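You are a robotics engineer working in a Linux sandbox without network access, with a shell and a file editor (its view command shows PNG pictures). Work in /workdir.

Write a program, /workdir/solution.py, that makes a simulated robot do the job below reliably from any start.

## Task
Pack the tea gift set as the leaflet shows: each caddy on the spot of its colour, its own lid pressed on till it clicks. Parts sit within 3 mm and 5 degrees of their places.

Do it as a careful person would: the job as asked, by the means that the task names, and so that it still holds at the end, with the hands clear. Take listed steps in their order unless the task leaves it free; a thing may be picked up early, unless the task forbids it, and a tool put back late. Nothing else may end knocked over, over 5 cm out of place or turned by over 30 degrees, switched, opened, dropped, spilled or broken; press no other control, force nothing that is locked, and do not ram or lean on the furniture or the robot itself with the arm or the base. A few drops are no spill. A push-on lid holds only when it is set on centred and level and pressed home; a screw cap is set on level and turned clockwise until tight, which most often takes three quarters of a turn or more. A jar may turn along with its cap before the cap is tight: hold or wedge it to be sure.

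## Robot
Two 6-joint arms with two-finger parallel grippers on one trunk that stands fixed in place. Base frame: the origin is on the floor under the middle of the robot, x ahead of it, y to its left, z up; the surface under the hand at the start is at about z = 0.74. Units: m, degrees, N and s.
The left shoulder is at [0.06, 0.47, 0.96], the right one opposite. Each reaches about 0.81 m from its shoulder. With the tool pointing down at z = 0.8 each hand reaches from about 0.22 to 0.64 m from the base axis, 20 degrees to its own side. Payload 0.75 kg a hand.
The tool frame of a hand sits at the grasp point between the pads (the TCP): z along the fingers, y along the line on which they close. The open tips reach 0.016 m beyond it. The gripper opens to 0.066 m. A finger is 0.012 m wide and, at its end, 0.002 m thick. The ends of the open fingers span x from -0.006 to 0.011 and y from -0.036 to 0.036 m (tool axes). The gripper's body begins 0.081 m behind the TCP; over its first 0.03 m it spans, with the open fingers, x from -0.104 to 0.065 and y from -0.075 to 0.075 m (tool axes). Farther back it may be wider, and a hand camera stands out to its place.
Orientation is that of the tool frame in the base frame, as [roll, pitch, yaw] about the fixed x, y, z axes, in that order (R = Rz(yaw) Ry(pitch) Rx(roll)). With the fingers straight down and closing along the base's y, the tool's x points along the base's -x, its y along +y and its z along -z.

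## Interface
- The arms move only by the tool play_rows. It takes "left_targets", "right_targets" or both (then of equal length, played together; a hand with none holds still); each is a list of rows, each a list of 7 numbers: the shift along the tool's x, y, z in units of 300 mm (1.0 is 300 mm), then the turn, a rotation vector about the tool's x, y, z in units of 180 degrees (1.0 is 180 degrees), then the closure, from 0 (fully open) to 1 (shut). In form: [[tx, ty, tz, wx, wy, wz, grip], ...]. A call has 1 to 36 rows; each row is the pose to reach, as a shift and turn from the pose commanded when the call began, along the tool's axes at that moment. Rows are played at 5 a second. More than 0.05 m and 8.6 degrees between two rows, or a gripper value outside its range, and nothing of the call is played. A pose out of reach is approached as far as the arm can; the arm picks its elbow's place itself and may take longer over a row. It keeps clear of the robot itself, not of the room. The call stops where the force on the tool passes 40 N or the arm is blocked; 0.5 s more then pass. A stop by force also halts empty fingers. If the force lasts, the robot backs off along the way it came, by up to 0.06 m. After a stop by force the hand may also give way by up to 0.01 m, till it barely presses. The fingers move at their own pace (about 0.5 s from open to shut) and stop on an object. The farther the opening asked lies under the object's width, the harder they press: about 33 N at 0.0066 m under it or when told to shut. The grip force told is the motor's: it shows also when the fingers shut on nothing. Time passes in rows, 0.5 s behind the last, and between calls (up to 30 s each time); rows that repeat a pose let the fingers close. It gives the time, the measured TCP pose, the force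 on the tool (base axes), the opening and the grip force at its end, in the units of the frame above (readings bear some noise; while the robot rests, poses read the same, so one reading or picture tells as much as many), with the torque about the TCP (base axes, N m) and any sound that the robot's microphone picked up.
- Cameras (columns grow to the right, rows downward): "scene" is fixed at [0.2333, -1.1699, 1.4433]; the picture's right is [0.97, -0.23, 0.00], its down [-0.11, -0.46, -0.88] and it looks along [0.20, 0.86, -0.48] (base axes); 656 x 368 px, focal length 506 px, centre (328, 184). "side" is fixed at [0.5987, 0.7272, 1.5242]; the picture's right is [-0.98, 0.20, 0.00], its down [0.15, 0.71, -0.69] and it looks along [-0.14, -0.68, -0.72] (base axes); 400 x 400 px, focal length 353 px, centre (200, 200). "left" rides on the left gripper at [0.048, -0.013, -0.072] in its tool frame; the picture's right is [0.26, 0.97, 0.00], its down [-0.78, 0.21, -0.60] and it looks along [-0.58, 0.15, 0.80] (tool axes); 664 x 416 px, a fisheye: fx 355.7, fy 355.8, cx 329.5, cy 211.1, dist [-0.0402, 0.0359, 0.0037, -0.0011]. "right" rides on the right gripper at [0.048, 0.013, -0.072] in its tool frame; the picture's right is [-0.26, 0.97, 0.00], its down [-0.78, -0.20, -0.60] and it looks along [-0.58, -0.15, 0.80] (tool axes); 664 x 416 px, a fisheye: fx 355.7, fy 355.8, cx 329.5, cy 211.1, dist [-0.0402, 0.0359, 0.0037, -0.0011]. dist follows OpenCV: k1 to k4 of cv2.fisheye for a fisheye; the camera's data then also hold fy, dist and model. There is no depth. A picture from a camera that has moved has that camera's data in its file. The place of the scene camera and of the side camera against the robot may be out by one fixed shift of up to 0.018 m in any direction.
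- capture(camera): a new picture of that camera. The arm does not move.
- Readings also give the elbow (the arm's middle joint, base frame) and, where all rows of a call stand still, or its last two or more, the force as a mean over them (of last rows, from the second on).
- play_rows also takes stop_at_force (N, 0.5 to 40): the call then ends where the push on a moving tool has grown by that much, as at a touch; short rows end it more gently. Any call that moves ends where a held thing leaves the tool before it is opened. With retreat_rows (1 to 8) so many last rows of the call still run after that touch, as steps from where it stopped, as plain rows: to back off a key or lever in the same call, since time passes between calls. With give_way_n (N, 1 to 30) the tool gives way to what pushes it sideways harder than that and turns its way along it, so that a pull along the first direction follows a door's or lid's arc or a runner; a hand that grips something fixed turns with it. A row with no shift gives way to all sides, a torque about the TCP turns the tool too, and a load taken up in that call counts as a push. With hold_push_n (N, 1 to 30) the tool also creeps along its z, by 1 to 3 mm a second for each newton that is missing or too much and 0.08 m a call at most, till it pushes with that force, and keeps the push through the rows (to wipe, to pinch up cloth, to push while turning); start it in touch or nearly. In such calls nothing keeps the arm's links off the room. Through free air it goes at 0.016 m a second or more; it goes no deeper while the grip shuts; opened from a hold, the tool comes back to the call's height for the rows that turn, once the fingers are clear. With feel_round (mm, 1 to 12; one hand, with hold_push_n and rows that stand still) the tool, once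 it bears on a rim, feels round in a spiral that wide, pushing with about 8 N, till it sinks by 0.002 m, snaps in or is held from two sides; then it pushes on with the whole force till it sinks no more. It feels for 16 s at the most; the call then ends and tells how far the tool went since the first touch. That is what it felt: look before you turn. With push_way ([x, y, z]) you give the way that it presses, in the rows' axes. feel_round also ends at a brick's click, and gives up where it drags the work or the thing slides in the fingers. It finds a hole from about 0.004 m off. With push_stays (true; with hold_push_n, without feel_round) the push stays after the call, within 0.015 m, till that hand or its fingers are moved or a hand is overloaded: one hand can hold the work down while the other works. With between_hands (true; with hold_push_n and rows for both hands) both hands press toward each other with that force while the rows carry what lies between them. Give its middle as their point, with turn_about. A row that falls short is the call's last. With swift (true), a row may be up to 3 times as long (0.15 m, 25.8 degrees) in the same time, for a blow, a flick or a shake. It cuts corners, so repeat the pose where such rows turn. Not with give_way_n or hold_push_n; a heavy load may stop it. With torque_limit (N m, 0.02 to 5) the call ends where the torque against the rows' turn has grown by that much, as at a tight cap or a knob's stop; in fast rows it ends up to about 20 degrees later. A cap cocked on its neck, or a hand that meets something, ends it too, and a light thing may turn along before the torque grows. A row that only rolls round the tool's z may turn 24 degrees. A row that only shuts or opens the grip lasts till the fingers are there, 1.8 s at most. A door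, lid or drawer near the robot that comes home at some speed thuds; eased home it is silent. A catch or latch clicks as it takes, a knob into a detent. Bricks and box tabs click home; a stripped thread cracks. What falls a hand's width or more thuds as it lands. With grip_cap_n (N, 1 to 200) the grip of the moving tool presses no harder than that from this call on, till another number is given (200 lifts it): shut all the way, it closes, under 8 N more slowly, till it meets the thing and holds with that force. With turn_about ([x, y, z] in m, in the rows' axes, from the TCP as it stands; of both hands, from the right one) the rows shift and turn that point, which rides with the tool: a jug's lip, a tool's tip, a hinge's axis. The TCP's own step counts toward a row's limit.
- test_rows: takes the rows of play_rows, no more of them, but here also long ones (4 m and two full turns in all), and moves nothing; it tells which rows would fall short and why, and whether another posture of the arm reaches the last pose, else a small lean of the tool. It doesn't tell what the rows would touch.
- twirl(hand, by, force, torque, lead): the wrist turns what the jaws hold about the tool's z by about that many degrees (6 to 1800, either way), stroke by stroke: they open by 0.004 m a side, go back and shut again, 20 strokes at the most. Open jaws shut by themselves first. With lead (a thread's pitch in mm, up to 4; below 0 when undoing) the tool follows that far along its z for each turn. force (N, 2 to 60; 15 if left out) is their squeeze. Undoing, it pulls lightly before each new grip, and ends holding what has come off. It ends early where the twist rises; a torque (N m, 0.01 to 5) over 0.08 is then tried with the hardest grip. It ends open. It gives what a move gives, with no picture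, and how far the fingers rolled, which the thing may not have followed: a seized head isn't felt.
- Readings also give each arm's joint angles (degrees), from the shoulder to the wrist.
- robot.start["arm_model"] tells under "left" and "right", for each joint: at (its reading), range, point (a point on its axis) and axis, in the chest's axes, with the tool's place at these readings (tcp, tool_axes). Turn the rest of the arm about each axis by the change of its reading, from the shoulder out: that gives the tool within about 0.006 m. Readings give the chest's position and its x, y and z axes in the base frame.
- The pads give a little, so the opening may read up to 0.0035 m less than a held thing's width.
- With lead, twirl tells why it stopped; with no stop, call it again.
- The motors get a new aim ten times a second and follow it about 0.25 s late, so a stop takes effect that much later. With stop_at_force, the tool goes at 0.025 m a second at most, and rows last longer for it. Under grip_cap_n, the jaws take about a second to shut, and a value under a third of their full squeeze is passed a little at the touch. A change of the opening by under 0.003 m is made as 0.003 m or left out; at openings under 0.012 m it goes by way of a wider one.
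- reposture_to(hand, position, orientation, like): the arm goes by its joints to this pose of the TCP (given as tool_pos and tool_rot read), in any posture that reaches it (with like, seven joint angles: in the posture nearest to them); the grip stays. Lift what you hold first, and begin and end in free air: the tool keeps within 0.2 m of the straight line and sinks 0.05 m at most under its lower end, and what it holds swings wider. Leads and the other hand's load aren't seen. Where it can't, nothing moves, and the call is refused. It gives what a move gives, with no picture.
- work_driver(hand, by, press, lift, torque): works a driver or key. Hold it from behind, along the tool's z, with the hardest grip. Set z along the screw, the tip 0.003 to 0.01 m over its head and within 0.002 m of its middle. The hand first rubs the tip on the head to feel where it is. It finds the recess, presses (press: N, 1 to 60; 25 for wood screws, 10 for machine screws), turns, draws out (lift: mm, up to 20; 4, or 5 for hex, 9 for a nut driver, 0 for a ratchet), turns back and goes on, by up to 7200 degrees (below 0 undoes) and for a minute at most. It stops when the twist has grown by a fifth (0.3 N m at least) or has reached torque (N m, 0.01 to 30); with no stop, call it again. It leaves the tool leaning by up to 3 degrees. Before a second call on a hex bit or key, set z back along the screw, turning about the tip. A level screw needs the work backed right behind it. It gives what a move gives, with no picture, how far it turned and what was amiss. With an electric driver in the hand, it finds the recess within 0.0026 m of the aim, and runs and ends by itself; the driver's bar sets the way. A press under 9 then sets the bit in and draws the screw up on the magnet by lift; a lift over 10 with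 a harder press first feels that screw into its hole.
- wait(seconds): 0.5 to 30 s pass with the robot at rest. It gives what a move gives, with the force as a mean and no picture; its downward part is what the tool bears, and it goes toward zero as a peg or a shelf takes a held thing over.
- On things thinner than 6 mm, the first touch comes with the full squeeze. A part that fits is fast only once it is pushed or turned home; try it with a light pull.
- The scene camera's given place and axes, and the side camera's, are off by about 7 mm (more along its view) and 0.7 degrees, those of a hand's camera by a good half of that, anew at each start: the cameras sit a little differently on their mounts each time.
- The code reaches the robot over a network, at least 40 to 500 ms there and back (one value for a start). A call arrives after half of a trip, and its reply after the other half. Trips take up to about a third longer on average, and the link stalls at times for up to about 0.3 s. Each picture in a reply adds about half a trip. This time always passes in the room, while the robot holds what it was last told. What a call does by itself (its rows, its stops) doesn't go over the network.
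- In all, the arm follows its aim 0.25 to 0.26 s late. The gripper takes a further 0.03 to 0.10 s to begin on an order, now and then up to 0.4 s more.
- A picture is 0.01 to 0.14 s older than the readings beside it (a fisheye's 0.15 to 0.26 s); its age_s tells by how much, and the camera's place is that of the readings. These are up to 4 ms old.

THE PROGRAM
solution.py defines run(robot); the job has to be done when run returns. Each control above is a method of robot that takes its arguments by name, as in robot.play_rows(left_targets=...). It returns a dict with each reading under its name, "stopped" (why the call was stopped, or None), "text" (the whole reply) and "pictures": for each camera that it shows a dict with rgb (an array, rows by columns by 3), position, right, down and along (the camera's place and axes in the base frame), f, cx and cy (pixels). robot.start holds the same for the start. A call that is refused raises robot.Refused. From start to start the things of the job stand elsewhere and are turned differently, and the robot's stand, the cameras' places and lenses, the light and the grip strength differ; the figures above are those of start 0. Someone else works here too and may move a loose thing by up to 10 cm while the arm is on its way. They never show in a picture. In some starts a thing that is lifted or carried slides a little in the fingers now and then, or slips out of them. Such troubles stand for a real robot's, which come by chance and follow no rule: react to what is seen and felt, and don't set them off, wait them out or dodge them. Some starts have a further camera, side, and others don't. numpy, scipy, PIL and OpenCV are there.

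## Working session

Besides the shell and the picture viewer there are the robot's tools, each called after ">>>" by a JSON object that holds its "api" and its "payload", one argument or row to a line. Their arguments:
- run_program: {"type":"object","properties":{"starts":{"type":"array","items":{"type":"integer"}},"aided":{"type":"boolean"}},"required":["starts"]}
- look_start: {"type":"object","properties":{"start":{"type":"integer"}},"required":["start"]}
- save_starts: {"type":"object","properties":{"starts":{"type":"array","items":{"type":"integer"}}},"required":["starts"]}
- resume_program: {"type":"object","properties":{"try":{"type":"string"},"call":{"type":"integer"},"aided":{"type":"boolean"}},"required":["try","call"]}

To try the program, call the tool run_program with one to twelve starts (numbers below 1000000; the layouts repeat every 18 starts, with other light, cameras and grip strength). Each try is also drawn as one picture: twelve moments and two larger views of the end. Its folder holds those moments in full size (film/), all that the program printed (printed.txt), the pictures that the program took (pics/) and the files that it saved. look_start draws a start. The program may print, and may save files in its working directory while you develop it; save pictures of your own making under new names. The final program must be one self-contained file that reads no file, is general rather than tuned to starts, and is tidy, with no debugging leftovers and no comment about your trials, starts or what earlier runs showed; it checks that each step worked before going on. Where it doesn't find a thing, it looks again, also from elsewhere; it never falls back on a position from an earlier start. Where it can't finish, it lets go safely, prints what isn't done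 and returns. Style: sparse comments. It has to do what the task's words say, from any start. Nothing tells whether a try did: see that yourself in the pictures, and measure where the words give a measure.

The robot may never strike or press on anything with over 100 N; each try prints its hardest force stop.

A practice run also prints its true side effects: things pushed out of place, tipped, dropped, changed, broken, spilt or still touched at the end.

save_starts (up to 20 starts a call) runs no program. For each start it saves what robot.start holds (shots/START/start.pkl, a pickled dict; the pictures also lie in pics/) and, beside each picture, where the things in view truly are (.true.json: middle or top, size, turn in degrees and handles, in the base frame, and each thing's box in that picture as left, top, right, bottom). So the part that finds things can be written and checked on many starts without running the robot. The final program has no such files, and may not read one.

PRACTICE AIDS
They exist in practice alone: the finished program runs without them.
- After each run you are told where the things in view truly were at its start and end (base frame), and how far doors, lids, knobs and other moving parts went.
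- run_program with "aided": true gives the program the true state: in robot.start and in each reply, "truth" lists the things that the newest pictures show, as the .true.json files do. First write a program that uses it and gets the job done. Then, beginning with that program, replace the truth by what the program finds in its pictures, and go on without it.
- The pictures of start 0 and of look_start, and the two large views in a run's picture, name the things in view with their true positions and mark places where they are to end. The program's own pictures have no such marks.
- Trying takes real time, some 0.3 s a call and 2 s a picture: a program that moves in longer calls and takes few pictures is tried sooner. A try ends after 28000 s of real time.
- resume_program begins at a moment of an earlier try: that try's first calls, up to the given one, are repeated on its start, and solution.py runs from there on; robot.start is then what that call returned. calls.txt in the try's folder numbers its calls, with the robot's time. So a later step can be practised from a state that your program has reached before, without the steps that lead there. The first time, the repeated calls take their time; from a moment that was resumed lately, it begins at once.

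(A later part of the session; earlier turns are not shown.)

```bash
cd /workdir && ls && wc -l src/*.py exp/*.py
```

```text
ba.py
cal0.py
cal2.pkl
dev.py
exp
mk.sh
mont.py
old_vision.py
pics
runs
shots
solution.py
src
start0
t1.py
t10.py
t11.py
t12.py
t2.py
t3.py
t4.py
t5.py
t6.py
t7.py
t8.py
t9.py
tr.py
v
  101 src/a_geom.py
  143 src/b_shape.py
  218 src/c_vision.py
   85 src/d_models.py
  170 src/e_arm.py
  178 src/f_world.py
  182 src/old_vision.py
   24 src/p0_palette.py
   44 exp/base.py
   10 exp/e1.py
   39 exp/e2.py
   28 exp/e3.py
   36 exp/e4.py
   32 exp/e5.py
   56 exp/e6.py
 1346 total
```

```bash
cd /workdir && cat src/a_geom.py src/p0_palette.py src/b_shape.py
```

```text
"""Packs the tea gift set: dividers, caddies, lids, cups, cover."""
import itertools
import math

import cv2
import numpy as np
from scipy.spatial.transform import Rotation

MM = 0.001
DEG = math.pi / 180
TABLE_Z = 0.740
MAT_Z = 0.749
UP = np.array([0.0, 0.0, 1.0])


# ---------------------------------------------------------------- geometry

def rot(vector):
    return cv2.Rodrigues(np.array(vector, float))[0]


def rot_x(degrees):
    return rot([degrees * DEG, 0, 0])


def rot_y(degrees):
    return rot([0, degrees * DEG, 0])


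def rot_z(degrees):
    return rot([0, 0, degrees * DEG])


def rotvec(R):
    return Rotation.from_matrix(R).as_rotvec()


def pose(position=(0, 0, 0), R=None):
    T = np.eye(4)
    T[:3, 3] = position
    if R is not None:
        T[:3, :3] = R
    return T


def inv(T):
    return pose(-T[:3, :3].T @ T[:3, 3], T[:3, :3].T)


def apply(T, points):
    return np.asarray(points, float) @ T[:3, :3].T + T[:3, 3]


def shifted(T, shift):
    return pose(T[:3, 3] + shift, T[:3, :3])


def nudged(T, step):
    """T after a shift and a turn about its own origin, both in the parent's axes."""
    return pose(T[:3, 3] + step[:3], rot(step[3:]) @ T[:3, :3])


def gap(A, B):
    """The step that nudges B onto A."""
    return np.concatenate([A[:3, 3] - B[:3, 3], rotvec(A[:3, :3] @ B[:3, :3].T)])


def unit(v):
    v = np.asarray(v, float)
    return v / np.maximum(np.linalg.norm(v, axis=-1, keepdims=True), 1e-12)


def norm(v):
    return float(np.linalg.norm(v))


def angle(a, b):
    return math.acos(np.clip(unit(a) @ unit(b), -1, 1)) / DEG


def heading(v):
    return math.atan2(v[1], v[0]) / DEG


def swing(a, b):
    """The smallest rotation that takes direction a to direction b."""
    axis = np.cross(a, b)
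    if norm(axis) < 1e-9:
        axis = np.cross(a, [0.6, 0.8, 0.1])
    return rot(unit(axis) * angle(a, b) * DEG)


def spread(x, y, z, roll, pitch, yaw):
    """A pose covariance from deviations in millimetres and degrees."""
    return np.diag(np.square([x * MM, y * MM, z * MM, roll * DEG, pitch * DEG, yaw * DEG]))


def turned(cov, R):
    both = np.kron(np.eye(2), R)
    return both @ cov @ both.T


# Usual colour of each surface, and how far its three tones may stray.
PALETTE = {
    "any": (90, 90, 90, 9.0, 9.0, 9.0),
    "hidden": (30, 30, 30, 9.0, 9.0, 9.0),
    "finger": (30, 30, 30, 0.35, 0.08, 0.10),
    "mat": (100, 105, 108, 0.30, 0.07, 0.08),
    "table": (125, 90, 50, 0.30, 0.09, 0.15),
    "holder": (105, 85, 58, 0.35, 0.08, 0.12),
    "cream": (160, 155, 135, 0.35, 0.07, 0.10),
    "gold": (130, 102, 35, 0.35, 0.09, 0.22),
    "red": (88, 20, 27, 0.35, 0.25, 0.16),
    "green": (25, 78, 45, 0.35, 0.20, 0.15),
    "blue": (25, 53, 120, 0.35, 0.18, 0.22),
    "orange": (160, 76, 30, 0.35, 0.16, 0.22),
    "black": (32, 32, 37, 0.35, 0.08, 0.10),
    "china": (128, 134, 134, 0.28, 0.07, 0.08),
    "rim": (160, 168, 170, 0.25, 0.07, 0.08),
    "bowl": (95, 98, 96, 0.40, 0.07, 0.09),
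    "stripe": (45, 62, 105, 0.35, 0.14, 0.22),
    "tin": (100, 102, 104, 0.50, 0.12, 0.15),
    "tea": (32, 38, 20, 0.35, 0.12, 0.20),
}


# ---------------------------------------------------------------- solid models

DIRECTIONS = np.array([[math.sqrt(1 - z * z) * math.cos(2.4 * k), math.sqrt(1 - z * z) * math.sin(2.4 * k), z]
                       for k, z in enumerate(np.linspace(-0.99, 0.99, 100))])


class Shape:
    """A union of convex prisms and upright cone sections, given in millimetres."""

    def __init__(self):
        self.prisms, self.cones, self.lines, self.circles = [], [], [], []

    def prism(self, near, far, material, cap=None, edges=True):
        """A solid between two matching polygons; cap is the far face's material."""
        near, far = np.array(near, float) * MM, np.array(far, float) * MM
        inside = np.vstack([near, far]).mean(0)
        count = len(near)
        faces = [near, far] + [np.array([near[i - 1], near[i], far[i], far[i - 1]]) for i in range(count)]
        planes = []
        for k, face in enumerate(faces):
            normal = unit(np.cross(face, np.roll(face, -1, 0)).sum(0))
            normal *= np.sign(normal @ (face.mean(0) - inside))
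            planes.append([*normal, normal @ face.mean(0), MATERIAL[cap if k == 1 and cap else material]])
        self.prisms.append((np.array(planes), np.vstack([near, far])))
        if edges:
            for i in range(count):
                self.lines += [(near[i - 1], near[i]), (far[i - 1], far[i]), (near[i], far[i])]
        return self

    def box(self, xs, ys, zs, material, top=None, edges=True):
        outline = [(xs[0], ys[0]), (xs[1], ys[0]), (xs[1], ys[1]), (xs[0], ys[1])]
        return self.prism([(*p, zs[0]) for p in outline], [(*p, zs[1]) for p in outline], material, top, edges)

    def cone(self, zs, radii, material, top=None, bottom=None, at=(0, 0), rims=(0, 1)):
        self.cones.append([*np.multiply([*at, *zs, *radii], MM),
                           *(MATERIAL[m or material] for m in (material, top, bottom))])
        self.circles += [np.multiply([*at, zs[k], radii[k]], MM) for k in rims]
        return self

    def done(self, step):
        width = max([len(p) for p, _ in self.prisms], default=0)
        self.planes = np.array([np.resize(p, (width, 5)) for p, _ in self.prisms])
        self.cones = np.array(self.cones).reshape(-1, 9)
        self.step = step * MM
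        points, tangents = [np.zeros((0, 3))], [np.zeros((0, 3))]
        for a, b in self.lines:
            count = int(norm(b - a) / self.step + 0.3)
            points.append(a + np.outer((np.arange(count) + 0.5) / max(count, 1), b - a))
            tangents.append(np.tile(unit(b - a), (count, 1)))
        for x, y, z, radius in self.circles:
            turn = np.linspace(0, 2 * np.pi, 48, endpoint=False)
            points.append(np.column_stack([x + radius * np.cos(turn), y + radius * np.sin(turn), z + 0 * turn]))
            tangents.append(np.column_stack([-np.sin(turn), np.cos(turn), 0 * turn]))
        self.points, self.tangents = np.vstack(points), np.vstack(tangents)
        corners = [c for _, c in self.prisms]
        for x, y, z0, z1, r0, r1, *_ in self.cones:
            corners.append([[x - max(r0, r1), y - max(r0, r1), z0], [x + max(r0, r1), y + max(r0, r1), z1]])
        corners = np.vstack(corners)
        self.low, self.high = corners.min(0), corners.max(0)
        self.middle, self.radius = (self.low + self.high) / 2, norm(self.high - self.low) / 2
        self.looks = {}
        return self

    def distance(self, points):
        """A lower bound of each point's distance from the solid."""
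        nearest = np.full(len(points), np.inf)
        if len(self.planes):
            nearest = (self.planes[..., :3] @ points.T - self.planes[..., 3:4]).max(1).min(0)
        if len(self.cones):
            x, y, z0, z1, r0, r1 = self.cones.T[:6, :, None]
            px, py, pz = points.T
            radial = np.hypot(px - x, py - y) - r0 - (r1 - r0) * np.clip((pz - z0) / (z1 - z0), 0, 1)
            nearest = np.minimum(nearest, np.maximum(radial, np.maximum(z0 - pz, pz - z1)).min(0))
        return nearest

    def look(self, k):
        """Surface points seen from direction k and their materials, small areas favoured."""
        if k not in self.looks:
            grid = np.stack(np.meshgrid(*[np.linspace(-1, 1, 70)] * 2, [0]), -1).reshape(-1, 3)
            eye = self.middle + 0.35 * DIRECTIONS[k]
            rays = unit(self.middle + self.radius * grid @ swing(UP, DIRECTIONS[k]).T - eye)
            depth, material = self.cast(eye, rays)
            hit = np.flatnonzero(np.isfinite(depth) & (material > MATERIAL["hidden"]))
            hit = hit[np.argsort(material[hit], kind="stable")]
            share = np.cumsum(np.bincount(material[hit])[material[hit]] ** -0.5)
            hit = hit[np.searchsorted(share, (np.arange(48) + 0.5) / 48 * share[-1])]
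            self.looks[k] = eye + depth[hit, None] * rays[hit], material[hit]
        return self.looks[k]

    def outline(self, eye):
        """Edge samples with tangents, including the cones' silhouettes as seen from eye."""
        points, tangents = [self.points], [self.tangents]
        for x, y, z0, z1, r0, r1, *_ in self.cones:
            count = int((z1 - z0) / self.step + 0.5)
            reach = math.hypot(eye[0] - x, eye[1] - y)
            radius = r0 + (r1 - r0) * (eye[2] - z0) / (z1 - z0)
            if count == 0 or reach <= abs(radius):
                continue
            for sign in (-1, 1):
                turn = math.atan2(eye[1] - y, eye[0] - x) + sign * math.acos(radius / reach)
                a, b = (np.array([x + r * math.cos(turn), y + r * math.sin(turn), z]) for r, z in ((r0, z0), (r1, z1)))
                points.append(a + np.outer((np.arange(count) + 0.5) / count, b - a))
                tangents.append(np.tile(unit(b - a), (count, 1)))
        return np.vstack(points), np.vstack(tangents)

    def cast(self, eye, rays):
        """Distance to the first hit along each ray, and the material there."""
        depth, material = np.full(len(rays), np.inf), np.zeros(len(rays), int)
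        rays = np.where(np.abs(rays) < 1e-9, 1e-9, rays)
        a, b = (self.low - eye) / rays, (self.high - eye) / rays
        near = np.flatnonzero(np.maximum(np.minimum(a, b).max(1), 0) <= np.maximum(a, b).min(1))
        if len(near) == 0:
            return depth, material
        rays, hits, kinds = rays[near], [], []
        with np.errstate(divide="ignore", invalid="ignore"):
            if len(self.planes):
                slope = np.einsum("mkj,nj->kmn", self.planes[..., :3], rays, optimize=True)
                reach = (self.planes[..., 3] - self.planes[..., :3] @ eye).T[..., None] / slope
                enter = np.where(slope < 0, reach, -np.inf)
                first, leave = enter.max(0), np.where(slope > 0, reach, np.inf).min(0)
                hits.append(np.where((first <= leave) & (first > 0), first, np.inf))
                kinds.append(np.take_along_axis(self.planes[..., 4], enter.argmax(0), 1))
            if len(self.cones):
                x, y, z0, z1, r0, r1, side, top, bottom = self.cones.T[..., None]
                ex, ey, slope = eye[0] - x, eye[1] - y, (r1 - r0) / (z1 - z0)
                radius = r0 + slope * (eye[2] - z0)
                dx, dy, dz = rays.T
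                qa = dx * dx + dy * dy - (slope * dz) ** 2
                qb = ex * dx + ey * dy - radius * slope * dz
                t = (-qb - np.sqrt(qb * qb - qa * (ex * ex + ey * ey - radius * radius))) / qa
                z = eye[2] + t * dz
                hits.append(np.where((t > 0) & (z >= z0) & (z <= z1), t, np.inf))
                kinds.append(side + 0 * dz)
                for level, radius, kind in ((z1, r1, top), (z0, r0, bottom)):
                    t = (level - eye[2]) / dz
                    hits.append(np.where((t > 0) & (np.hypot(ex + t * dx, ey + t * dy) <= radius), t, np.inf))
                    kinds.append(kind + 0 * dz)
        hits, kinds = np.vstack(hits), np.vstack(kinds)
        first, each = hits.argmin(0), np.arange(len(near))
        depth[near], material[near] = hits[first, each], kinds[first, each]
        return depth, material
```

```bash
cd /workdir && cat src/c_vision.py src/d_models.py
```

```text
# ---------------------------------------------------------------- pictures and model fitting

def tones(rgb):
    """Log brightness and two log colour ratios."""
    v = np.log(np.maximum(rgb, 0) + 10.0)
    return np.stack([v.mean(-1), v[..., 0] - v[..., 1], v[..., 2] - (v[..., 0] + v[..., 1]) / 2], -1)


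MATERIAL = {name: k for k, name in enumerate(PALETTE)}
USUAL = np.array([p[:3] for p in PALETTE.values()], float)
TONE = tones(USUAL)
TONE_WIDTH = np.array([p[3:] for p in PALETTE.values()], float)


def misfit(tone, material):
    return np.square((tone - TONE[material]) / TONE_WIDTH[material]).sum(-1)


class Frame:
    """A pose within a parent frame, perhaps with a solid shape."""

    def __init__(self, T, parent=None, shape=None):
        self.T, self.parent, self.shape = T, parent, shape

    @property
    def world(self):
        return self.T if self.parent is None else self.parent.world @ self.T

    def within(self, other):
        return self is other or (self.parent is not None and self.parent.within(other))


class View:
    """One fisheye picture, the frame of the camera that took it, and the fingers in front of it."""

    def __init__(self, picture, frame, fingers, gain):
        self.frame, self.fingers = frame, fingers
        self.focal = np.array([picture["f"], picture.get("fy", picture["f"])])
        self.centre = np.array([picture["cx"], picture["cy"]]) - 0.5
        self.dist = np.asarray(picture.get("dist", np.zeros(4)), float)
        self.raw = np.asarray(picture["rgb"])
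        self.size = np.array(self.raw.shape[1::-1])
        self.balance(gain)

    def balance(self, gain):
        self.gain = np.array(gain, float)
        self.rgb = cv2.GaussianBlur(self.raw.astype(np.float32), (0, 0), 0.6) * self.gain.astype(np.float32)

    def grid(self, step):
        return np.stack(np.meshgrid(*(np.arange(step / 2 - 0.5, n, step) for n in self.size)), -1)

    def weigh(self, known):
        """Rates each pixel for each material against the ground, leaving out what known bodies cover."""
        tone = tones(cv2.resize(self.rgb, self.size // 2, interpolation=cv2.INTER_AREA))
        likeness = np.exp(-np.array([misfit(tone, m) for m in MATERIAL.values()], np.float32) / 12)
        ground = np.maximum(likeness[[MATERIAL["mat"], MATERIAL["table"]]].max(0), 0.2)
        self.evidence = np.array([cv2.dilate(layer, np.ones((2, 2))) for layer in likeness - ground])
        grid = self.grid(8)
        covered = np.isfinite(self.cast(self.rays(grid.reshape(-1, 2)), known)[0]).reshape(grid.shape[:2])
        self.clear = cv2.resize(covered.astype(np.float32), self.size // 2) < 0.3

    def shows(self, body):
        centre = apply(body.world, body.shape.middle)
        off = math.asin(min(1.0, body.shape.radius / norm(centre - self.eye))) / DEG
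        return off > 60 or angle(centre - self.eye, self.frame.world[:3, 2]) < 62 + off

    def _bent(self, theta):
        return theta * np.polyval([*self.dist[::-1], 1], theta * theta)

    def project(self, points):
        T = self.frame.world
        local = (points - T[:3, 3]) @ T[:3, :3]
        off = np.maximum(np.hypot(local[..., 0], local[..., 1]), 1e-9)
        theta = np.minimum(np.arctan2(off, local[..., 2]), 1.4)
        return local[..., :2] * (self._bent(theta) / off)[..., None] * self.focal + self.centre

    def rays(self, pixels):
        flat = (pixels - self.centre) / self.focal
        bent = np.maximum(np.hypot(flat[..., 0], flat[..., 1]), 1e-9)
        table = np.linspace(0, 1.4, 400)
        theta = np.interp(bent, self._bent(table), table)
        local = np.concatenate([flat * (np.sin(theta) / bent)[..., None], np.cos(theta)[..., None]], -1)
        return local @ self.frame.world[:3, :3].T

    @property
    def eye(self):
        return self.frame.world[:3, 3]

    def inside(self, pixels, margin=2):
        return np.all((pixels >= margin) & (pixels <= self.size - 1 - margin), -1)

    def sample(self, pixels, image=None):
        image = self.rgb if image is None else image
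        flat = pixels.reshape(-1, 2).astype(np.float32)
        padded = np.vstack([flat, np.zeros((512 - len(flat) % 512, 2), np.float32)]).reshape(-1, 512, 2)
        values = cv2.remap(image, padded, None, cv2.INTER_LINEAR, borderMode=cv2.BORDER_REPLICATE)
        return values.reshape(-1, *image.shape[2:])[:len(flat)].reshape(pixels.shape[:-1] + image.shape[2:])

    def cast(self, rays, scene):
        """Depth, material and index of the body that each ray meets first."""
        depth = np.full(len(rays), np.inf)
        material, owner = np.zeros(len(rays), int), np.full(len(rays), -1)
        for k, body in enumerate([*scene, *self.fingers]):
            T = body.world
            d, m = body.shape.cast((self.eye - T[:3, 3]) @ T[:3, :3], rays @ T[:3, :3])
            nearer = d < depth
            depth[nearer], material[nearer], owner[nearer] = d[nearer], m[nearer], k
        return depth, material, owner


class Edges:
    """The colour edges of one body that a view should show, and where they were found."""

    def __init__(self, view, body, scene, reach):
        self.view, self.body, self.reach = view, body, reach
        T = body.world
        points, tangents = body.shape.outline(apply(inv(T), view.eye))
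        world = apply(T, points)
        pixels = view.project(world)
        keep = np.flatnonzero(view.inside(pixels, 5))
        distance = np.linalg.norm(world[keep] - view.eye, axis=1)
        keep = keep[view.cast(unit(world[keep] - view.eye), scene)[0] > distance - 1.5 * MM]
        along = view.project(world[keep] + MM * tangents[keep] @ T[:3, :3].T) - pixels[keep]
        normals = unit(along)[:, ::-1] * [1, -1]
        probes = pixels[keep, None] + np.array([-2.6, -0.7, 0.7, 2.6])[:, None] * normals[:, None]
        sides = view.cast(view.rays(probes.reshape(-1, 2)), scene)[1].reshape(-1, 4)
        clean = (sides[:, 0] == sides[:, 1]) & (sides[:, 2] == sides[:, 3]) & (sides[:, 1] != sides[:, 2])
        clean &= (sides != MATERIAL["hidden"]).all(1) & (np.linalg.norm(along, axis=1) > 0.15)
        cells = np.column_stack([np.round(pixels[keep] / 4), sides[:, 1:3].min(1), sides[:, 1:3].max(1)])[clean]
        chosen = np.flatnonzero(clean)[np.unique(cells, axis=0, return_index=True)[1]]
        self.points, self.pixels = points[keep][chosen], pixels[keep][chosen]
        self.normals, self.sides = normals[chosen], sides[chosen, 1:3]
        self.expected = len(chosen)
        self._search(int(reach))

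    def _search(self, reach):
        steps = np.arange(-reach - 3, reach + 4, dtype=float)
        line = self.pixels[:, None] + steps[:, None] * self.normals[:, None]
        across = self.normals[:, None, ::-1] * [1.3, -1.3]
        rgb = sum(self.view.sample(line + k * across) for k in (-1, 0, 1)) / 3
        tone = tones(rgb)
        before, after = (tone[:, :-6] + tone[:, 1:-5]) / 2, (tone[:, 6:] + tone[:, 5:-1]) / 2
        first, second = self.sides[:, :1], self.sides[:, 1:]
        cost = misfit(before, first) + misfit(after, second)
        swapped = misfit(before, second) + misfit(after, first)
        slope = np.linalg.norm(rgb[:, 2:] - rgb[:, :-2], axis=2)
        low, mid, high = slope[:, 1:-3], slope[:, 2:-2], slope[:, 3:-1]
        contrast = np.linalg.norm((after - before) * [1, 1.5, 1.5], axis=2)
        good = (mid >= low) & (mid > high) & (mid > 5) & (contrast > 0.1) & (cost < 22) & (cost < swapped + 1)
        good &= self.view.inside(line[:, 3:-3], 3)
        score = cost - 8 * np.minimum(contrast, 0.6) + 4 * np.square(steps[3:-3] / reach)
        best = np.where(good, score, np.inf).argmin(1) if len(good) else np.zeros(0, int)
        each = np.arange(len(best))
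        low, mid, high = low[each, best], mid[each, best], high[each, best]
        self.offsets = steps[3:-3][best] + 0.5 * (high - low) / np.maximum(2 * mid - low - high, 1e-6)
        self.found = good[each, best]

    def residuals(self):
        """Pixel residuals, their gradients by the world points, and those points."""
        world = apply(self.body.world, self.points[self.found])
        moved = self.view.project(world + np.vstack([np.zeros(3), 1e-5 * np.eye(3)])[:, None])
        along = ((moved - self.pixels[self.found]) * self.normals[self.found]).sum(2)
        return along[0] - self.offsets[self.found], (along[1:] - along[0]).T / 1e-5, world

    def matched(self, within=1.5):
        return int((np.abs(self.residuals()[0]) < within).sum())


def fit(views, scene, reaches, free, cov):
    """Moves the free frames, within their joint covariance, till the bodies' edges match the views.

    reaches tells for each body how many pixels off its edges may be at first.
    Returns the edges and the frames' new covariance.
    """
    start, prior = [frame.T for frame in free], np.linalg.inv(cov)
    passes = 2 + max(0, math.ceil(math.log(max(reaches.values(), default=3) / 5, 1.8)))
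    edges, info = [], prior
    for level in range(passes):
        edges = [Edges(view, body, scene, max(3, reach / 1.8 ** level))
                 for view in views for body, reach in reaches.items()]
        for share in np.geomspace(1 / 2, 1 / 6, 4):
            info = prior.copy()
            pull = prior @ np.concatenate([gap(T, frame.T) for T, frame in zip(start, free)])
            for edge in (e for e in edges if e.found.any()):
                residual, gradient, world = edge.residuals()
                J = np.zeros((len(residual), len(pull)))
                for k, frame in enumerate(free):
                    sign = edge.body.within(frame) - edge.view.frame.within(frame)
                    if sign:
                        R = np.eye(3) if frame.parent is None else frame.parent.world[:3, :3]
                        lever = np.cross(world - frame.world[:3, 3], gradient)
                        J[:, 6 * k:6 * k + 6] = sign * np.hstack([gradient @ R, lever @ R])
                width = max(0.6, share * edge.reach)
                weight = 1 / np.square(1 + np.square(residual / (2 * width))) / (0.5 + len(residual) / 60)
                info += (J.T * weight) @ J
                pull -= J.T @ (weight * residual)
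            for frame, step in zip(free, np.linalg.solve(info, pull).reshape(-1, 6)):
                frame.T = nudged(frame.T, step)
    return edges, np.linalg.inv(info)


def agreement(views, shape, poses):
    """How well the views' colours bear out the shape at each pose, from -1 to 1."""
    R, total, count = poses[:, :3, :3], np.zeros(len(poses)), np.zeros(len(poses))
    middles = R @ shape.middle + poses[:, :3, 3]
    for view in views:
        seen = np.flatnonzero(view.inside(view.project(middles), -20))
        toward = np.einsum("nij,ni->nj", R[seen], view.eye - middles[seen])
        nearest = (toward @ DIRECTIONS.T).argmax(1)
        for k in np.unique(nearest):
            group, (points, material) = seen[nearest == k], shape.look(k)
            pixels = view.project(points @ R[group].transpose(0, 2, 1) + poses[group, None, :3, 3])
            x, y = np.moveaxis(np.clip(pixels / 2 + 0.25, 0, view.size // 2 - 1).astype(int), -1, 0)
            clear = view.inside(pixels) & view.clear[y, x]
            total[group] += (view.evidence[material, y, x] * clear).sum(1)
            count[group] += clear.sum(1)
    return total / (count + 24)

# ---------------------------------------------------------------- the parts of the set

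COLOURS = ("green", "blue", "orange", "black")
PITCH = 66
FLOOR = 8
ROW = 33


class Kind:
    """What a thing is: its family and colour, its shape in its own frame and its weight in newtons."""

    def __init__(self, family, shape, weight=0.0, colour=""):
        self.family, self.shape, self.weight, self.colour = family, shape, weight, colour
        self.name = f"{colour} {family}".strip()


def finger_shape(sign):
    shape = Shape().prism([(-1.2, 0, 16.75), (8.8, 0, 16.75), (8.8, sign * 1.65, 16.75), (-1.2, sign * 1.65, 16.75)],
                          [(-15.8, sign * 4, -25), (17.3, sign * 4, -25), (17.3, sign * 19.5, -25),
                           (-15.8, sign * 19.5, -25)], "finger")
    knuckle = [(-16.8, -24), (18.3, -24), (38, -36), (40, -50), (30, -75), (-24, -75)]
    return shape.prism([(x, -sign, z) for x, z in knuckle], [(x, sign * 22, z) for x, z in knuckle],
                       "hidden", edges=False).done(2)


def tray_shape(colours):
    shape = Shape().box((-75.8, 75.8), (-141.9, 141.9), (0, 7.9), "red")
    shape.box((-66.2, 66.2), (-132.2, 132.2), (7.9, FLOOR), "cream")
    profile = [(66.2, 132.2, 7.9), (70.2, 136.3, 7.9), (70.2, 136.3, 36.6), (67.6, 133.7, 39.6), (66.2, 132.2, 39.6)]
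    for s in (-1, 1):
        shape.prism([(s * x, -y, z) for x, y, z in profile], [(s * x, y, z) for x, y, z in profile], "gold")
        shape.prism([(-x, s * y, z) for x, y, z in profile], [(x, s * y, z) for x, y, z in profile], "gold")
        shape.box((-6, 6), (s * 126, s * 132.2), (FLOOR, 39.6), "hidden", edges=False)
        for y in (-PITCH, 0, PITCH):
            shape.box((s * 60, s * 66.2), (y - 6, y + 6), (FLOOR, 39.6), "hidden", edges=False)
    for k, colour in enumerate(colours):
        shape.cone((FLOOR, FLOOR + 0.05), (22.5, 22.5), colour, at=(ROW, (1.5 - k) * PITCH), rims=(1,))
    return shape.done(6)


def divider_shape(length, notches, from_top):
    shape = Shape()
    cuts = [-length / 2, *(n + d for n in notches for d in (-2, 2)), length / 2]
    for a, b in zip(cuts[::2], cuts[1::2]):
        outline = [(a + 3 * (a == cuts[0]), 0), (b - 3 * (b == cuts[-1]), 0), (b, 5), (b, 31), (a, 31), (a, 5)]
        shape.prism([(x, -1.55, z) for x, z in outline], [(x, 1.55, z) for x, z in outline], "red")
    for n in notches:
        shape.box((n - 2, n + 2), (-1.55, 1.55), (0, 16) if from_top else (16, 31), "red")
        shape.box((n - 6, n + 6), (-1.7, 1.7), (16, 31.2) if from_top else (0, 16), "hidden", edges=False)
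    return shape.done(5)


def holder_shape(length):
    xs = (-length / 2, length / 2)
    return Shape().box(xs, (2.7, 10), (0, 12), "holder").box(xs, (-10, -2.7), (0, 12), "holder").done(5)


def caddy_shape(colour):
    shape = Shape().cone((0, 46), (24, 24), colour).cone((46, 55), (22.3, 22.3), "tin", rims=(0,))
    shape.cone((55, 58), (22.3, 21.2), "tin", rims=(1,))
    return shape.cone((58, 58.05), (20.4, 20.4), "tea", rims=(1,)).done(3)


def lid_shape(colour):
    return Shape().cone((0, 13), (24, 24), colour).cone((13, 14), (24, 23), colour, rims=(1,)).done(3)


def cup_shape():
    shape = Shape().cone((0, 4), (16, 16), "china").cone((4, 12), (16, 22.5), "china", rims=(1,))
    shape.cone((12, 37.5), (22.5, 24.3), "china", rims=(1,)).cone((37.5, 40), (24.3, 24.5), "stripe", rims=(1,))
    shape.cone((40, 47), (24.5, 25), "china", top="rim", rims=(1,))
    return shape.cone((47, 47.05), (22, 22), "bowl", rims=(1,)).done(3)


FINGERS = {sign: finger_shape(sign) for sign in (-1, 1)}
TABLE = Kind("table", Shape().box((275, 900), (-700, 1200), (-30, 0), "table", edges=False).done(12))
MAT = Kind("mat", Shape().box((-180, 180), (-450, 450), (-9, 0), "mat").done(12))
TRAY = Kind("tray", tray_shape(["any"] * 4))
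LONG = Kind("long divider", divider_shape(262, (-PITCH, 0, PITCH), True), 0.2)
SHORT = Kind("short divider", divider_shape(129.5, (0,), False), 0.1)
HOLDERS = {LONG: Kind("holder", holder_shape(160)), SHORT: Kind("holder", holder_shape(80))}
CADDIES = {colour: Kind("caddy", caddy_shape(colour), 0.6, colour) for colour in COLOURS}
LIDS = {colour: Kind("lid", lid_shape(colour), 0.1, colour) for colour in COLOURS}
CUP = Kind("cup", cup_shape(), 0.5)
```

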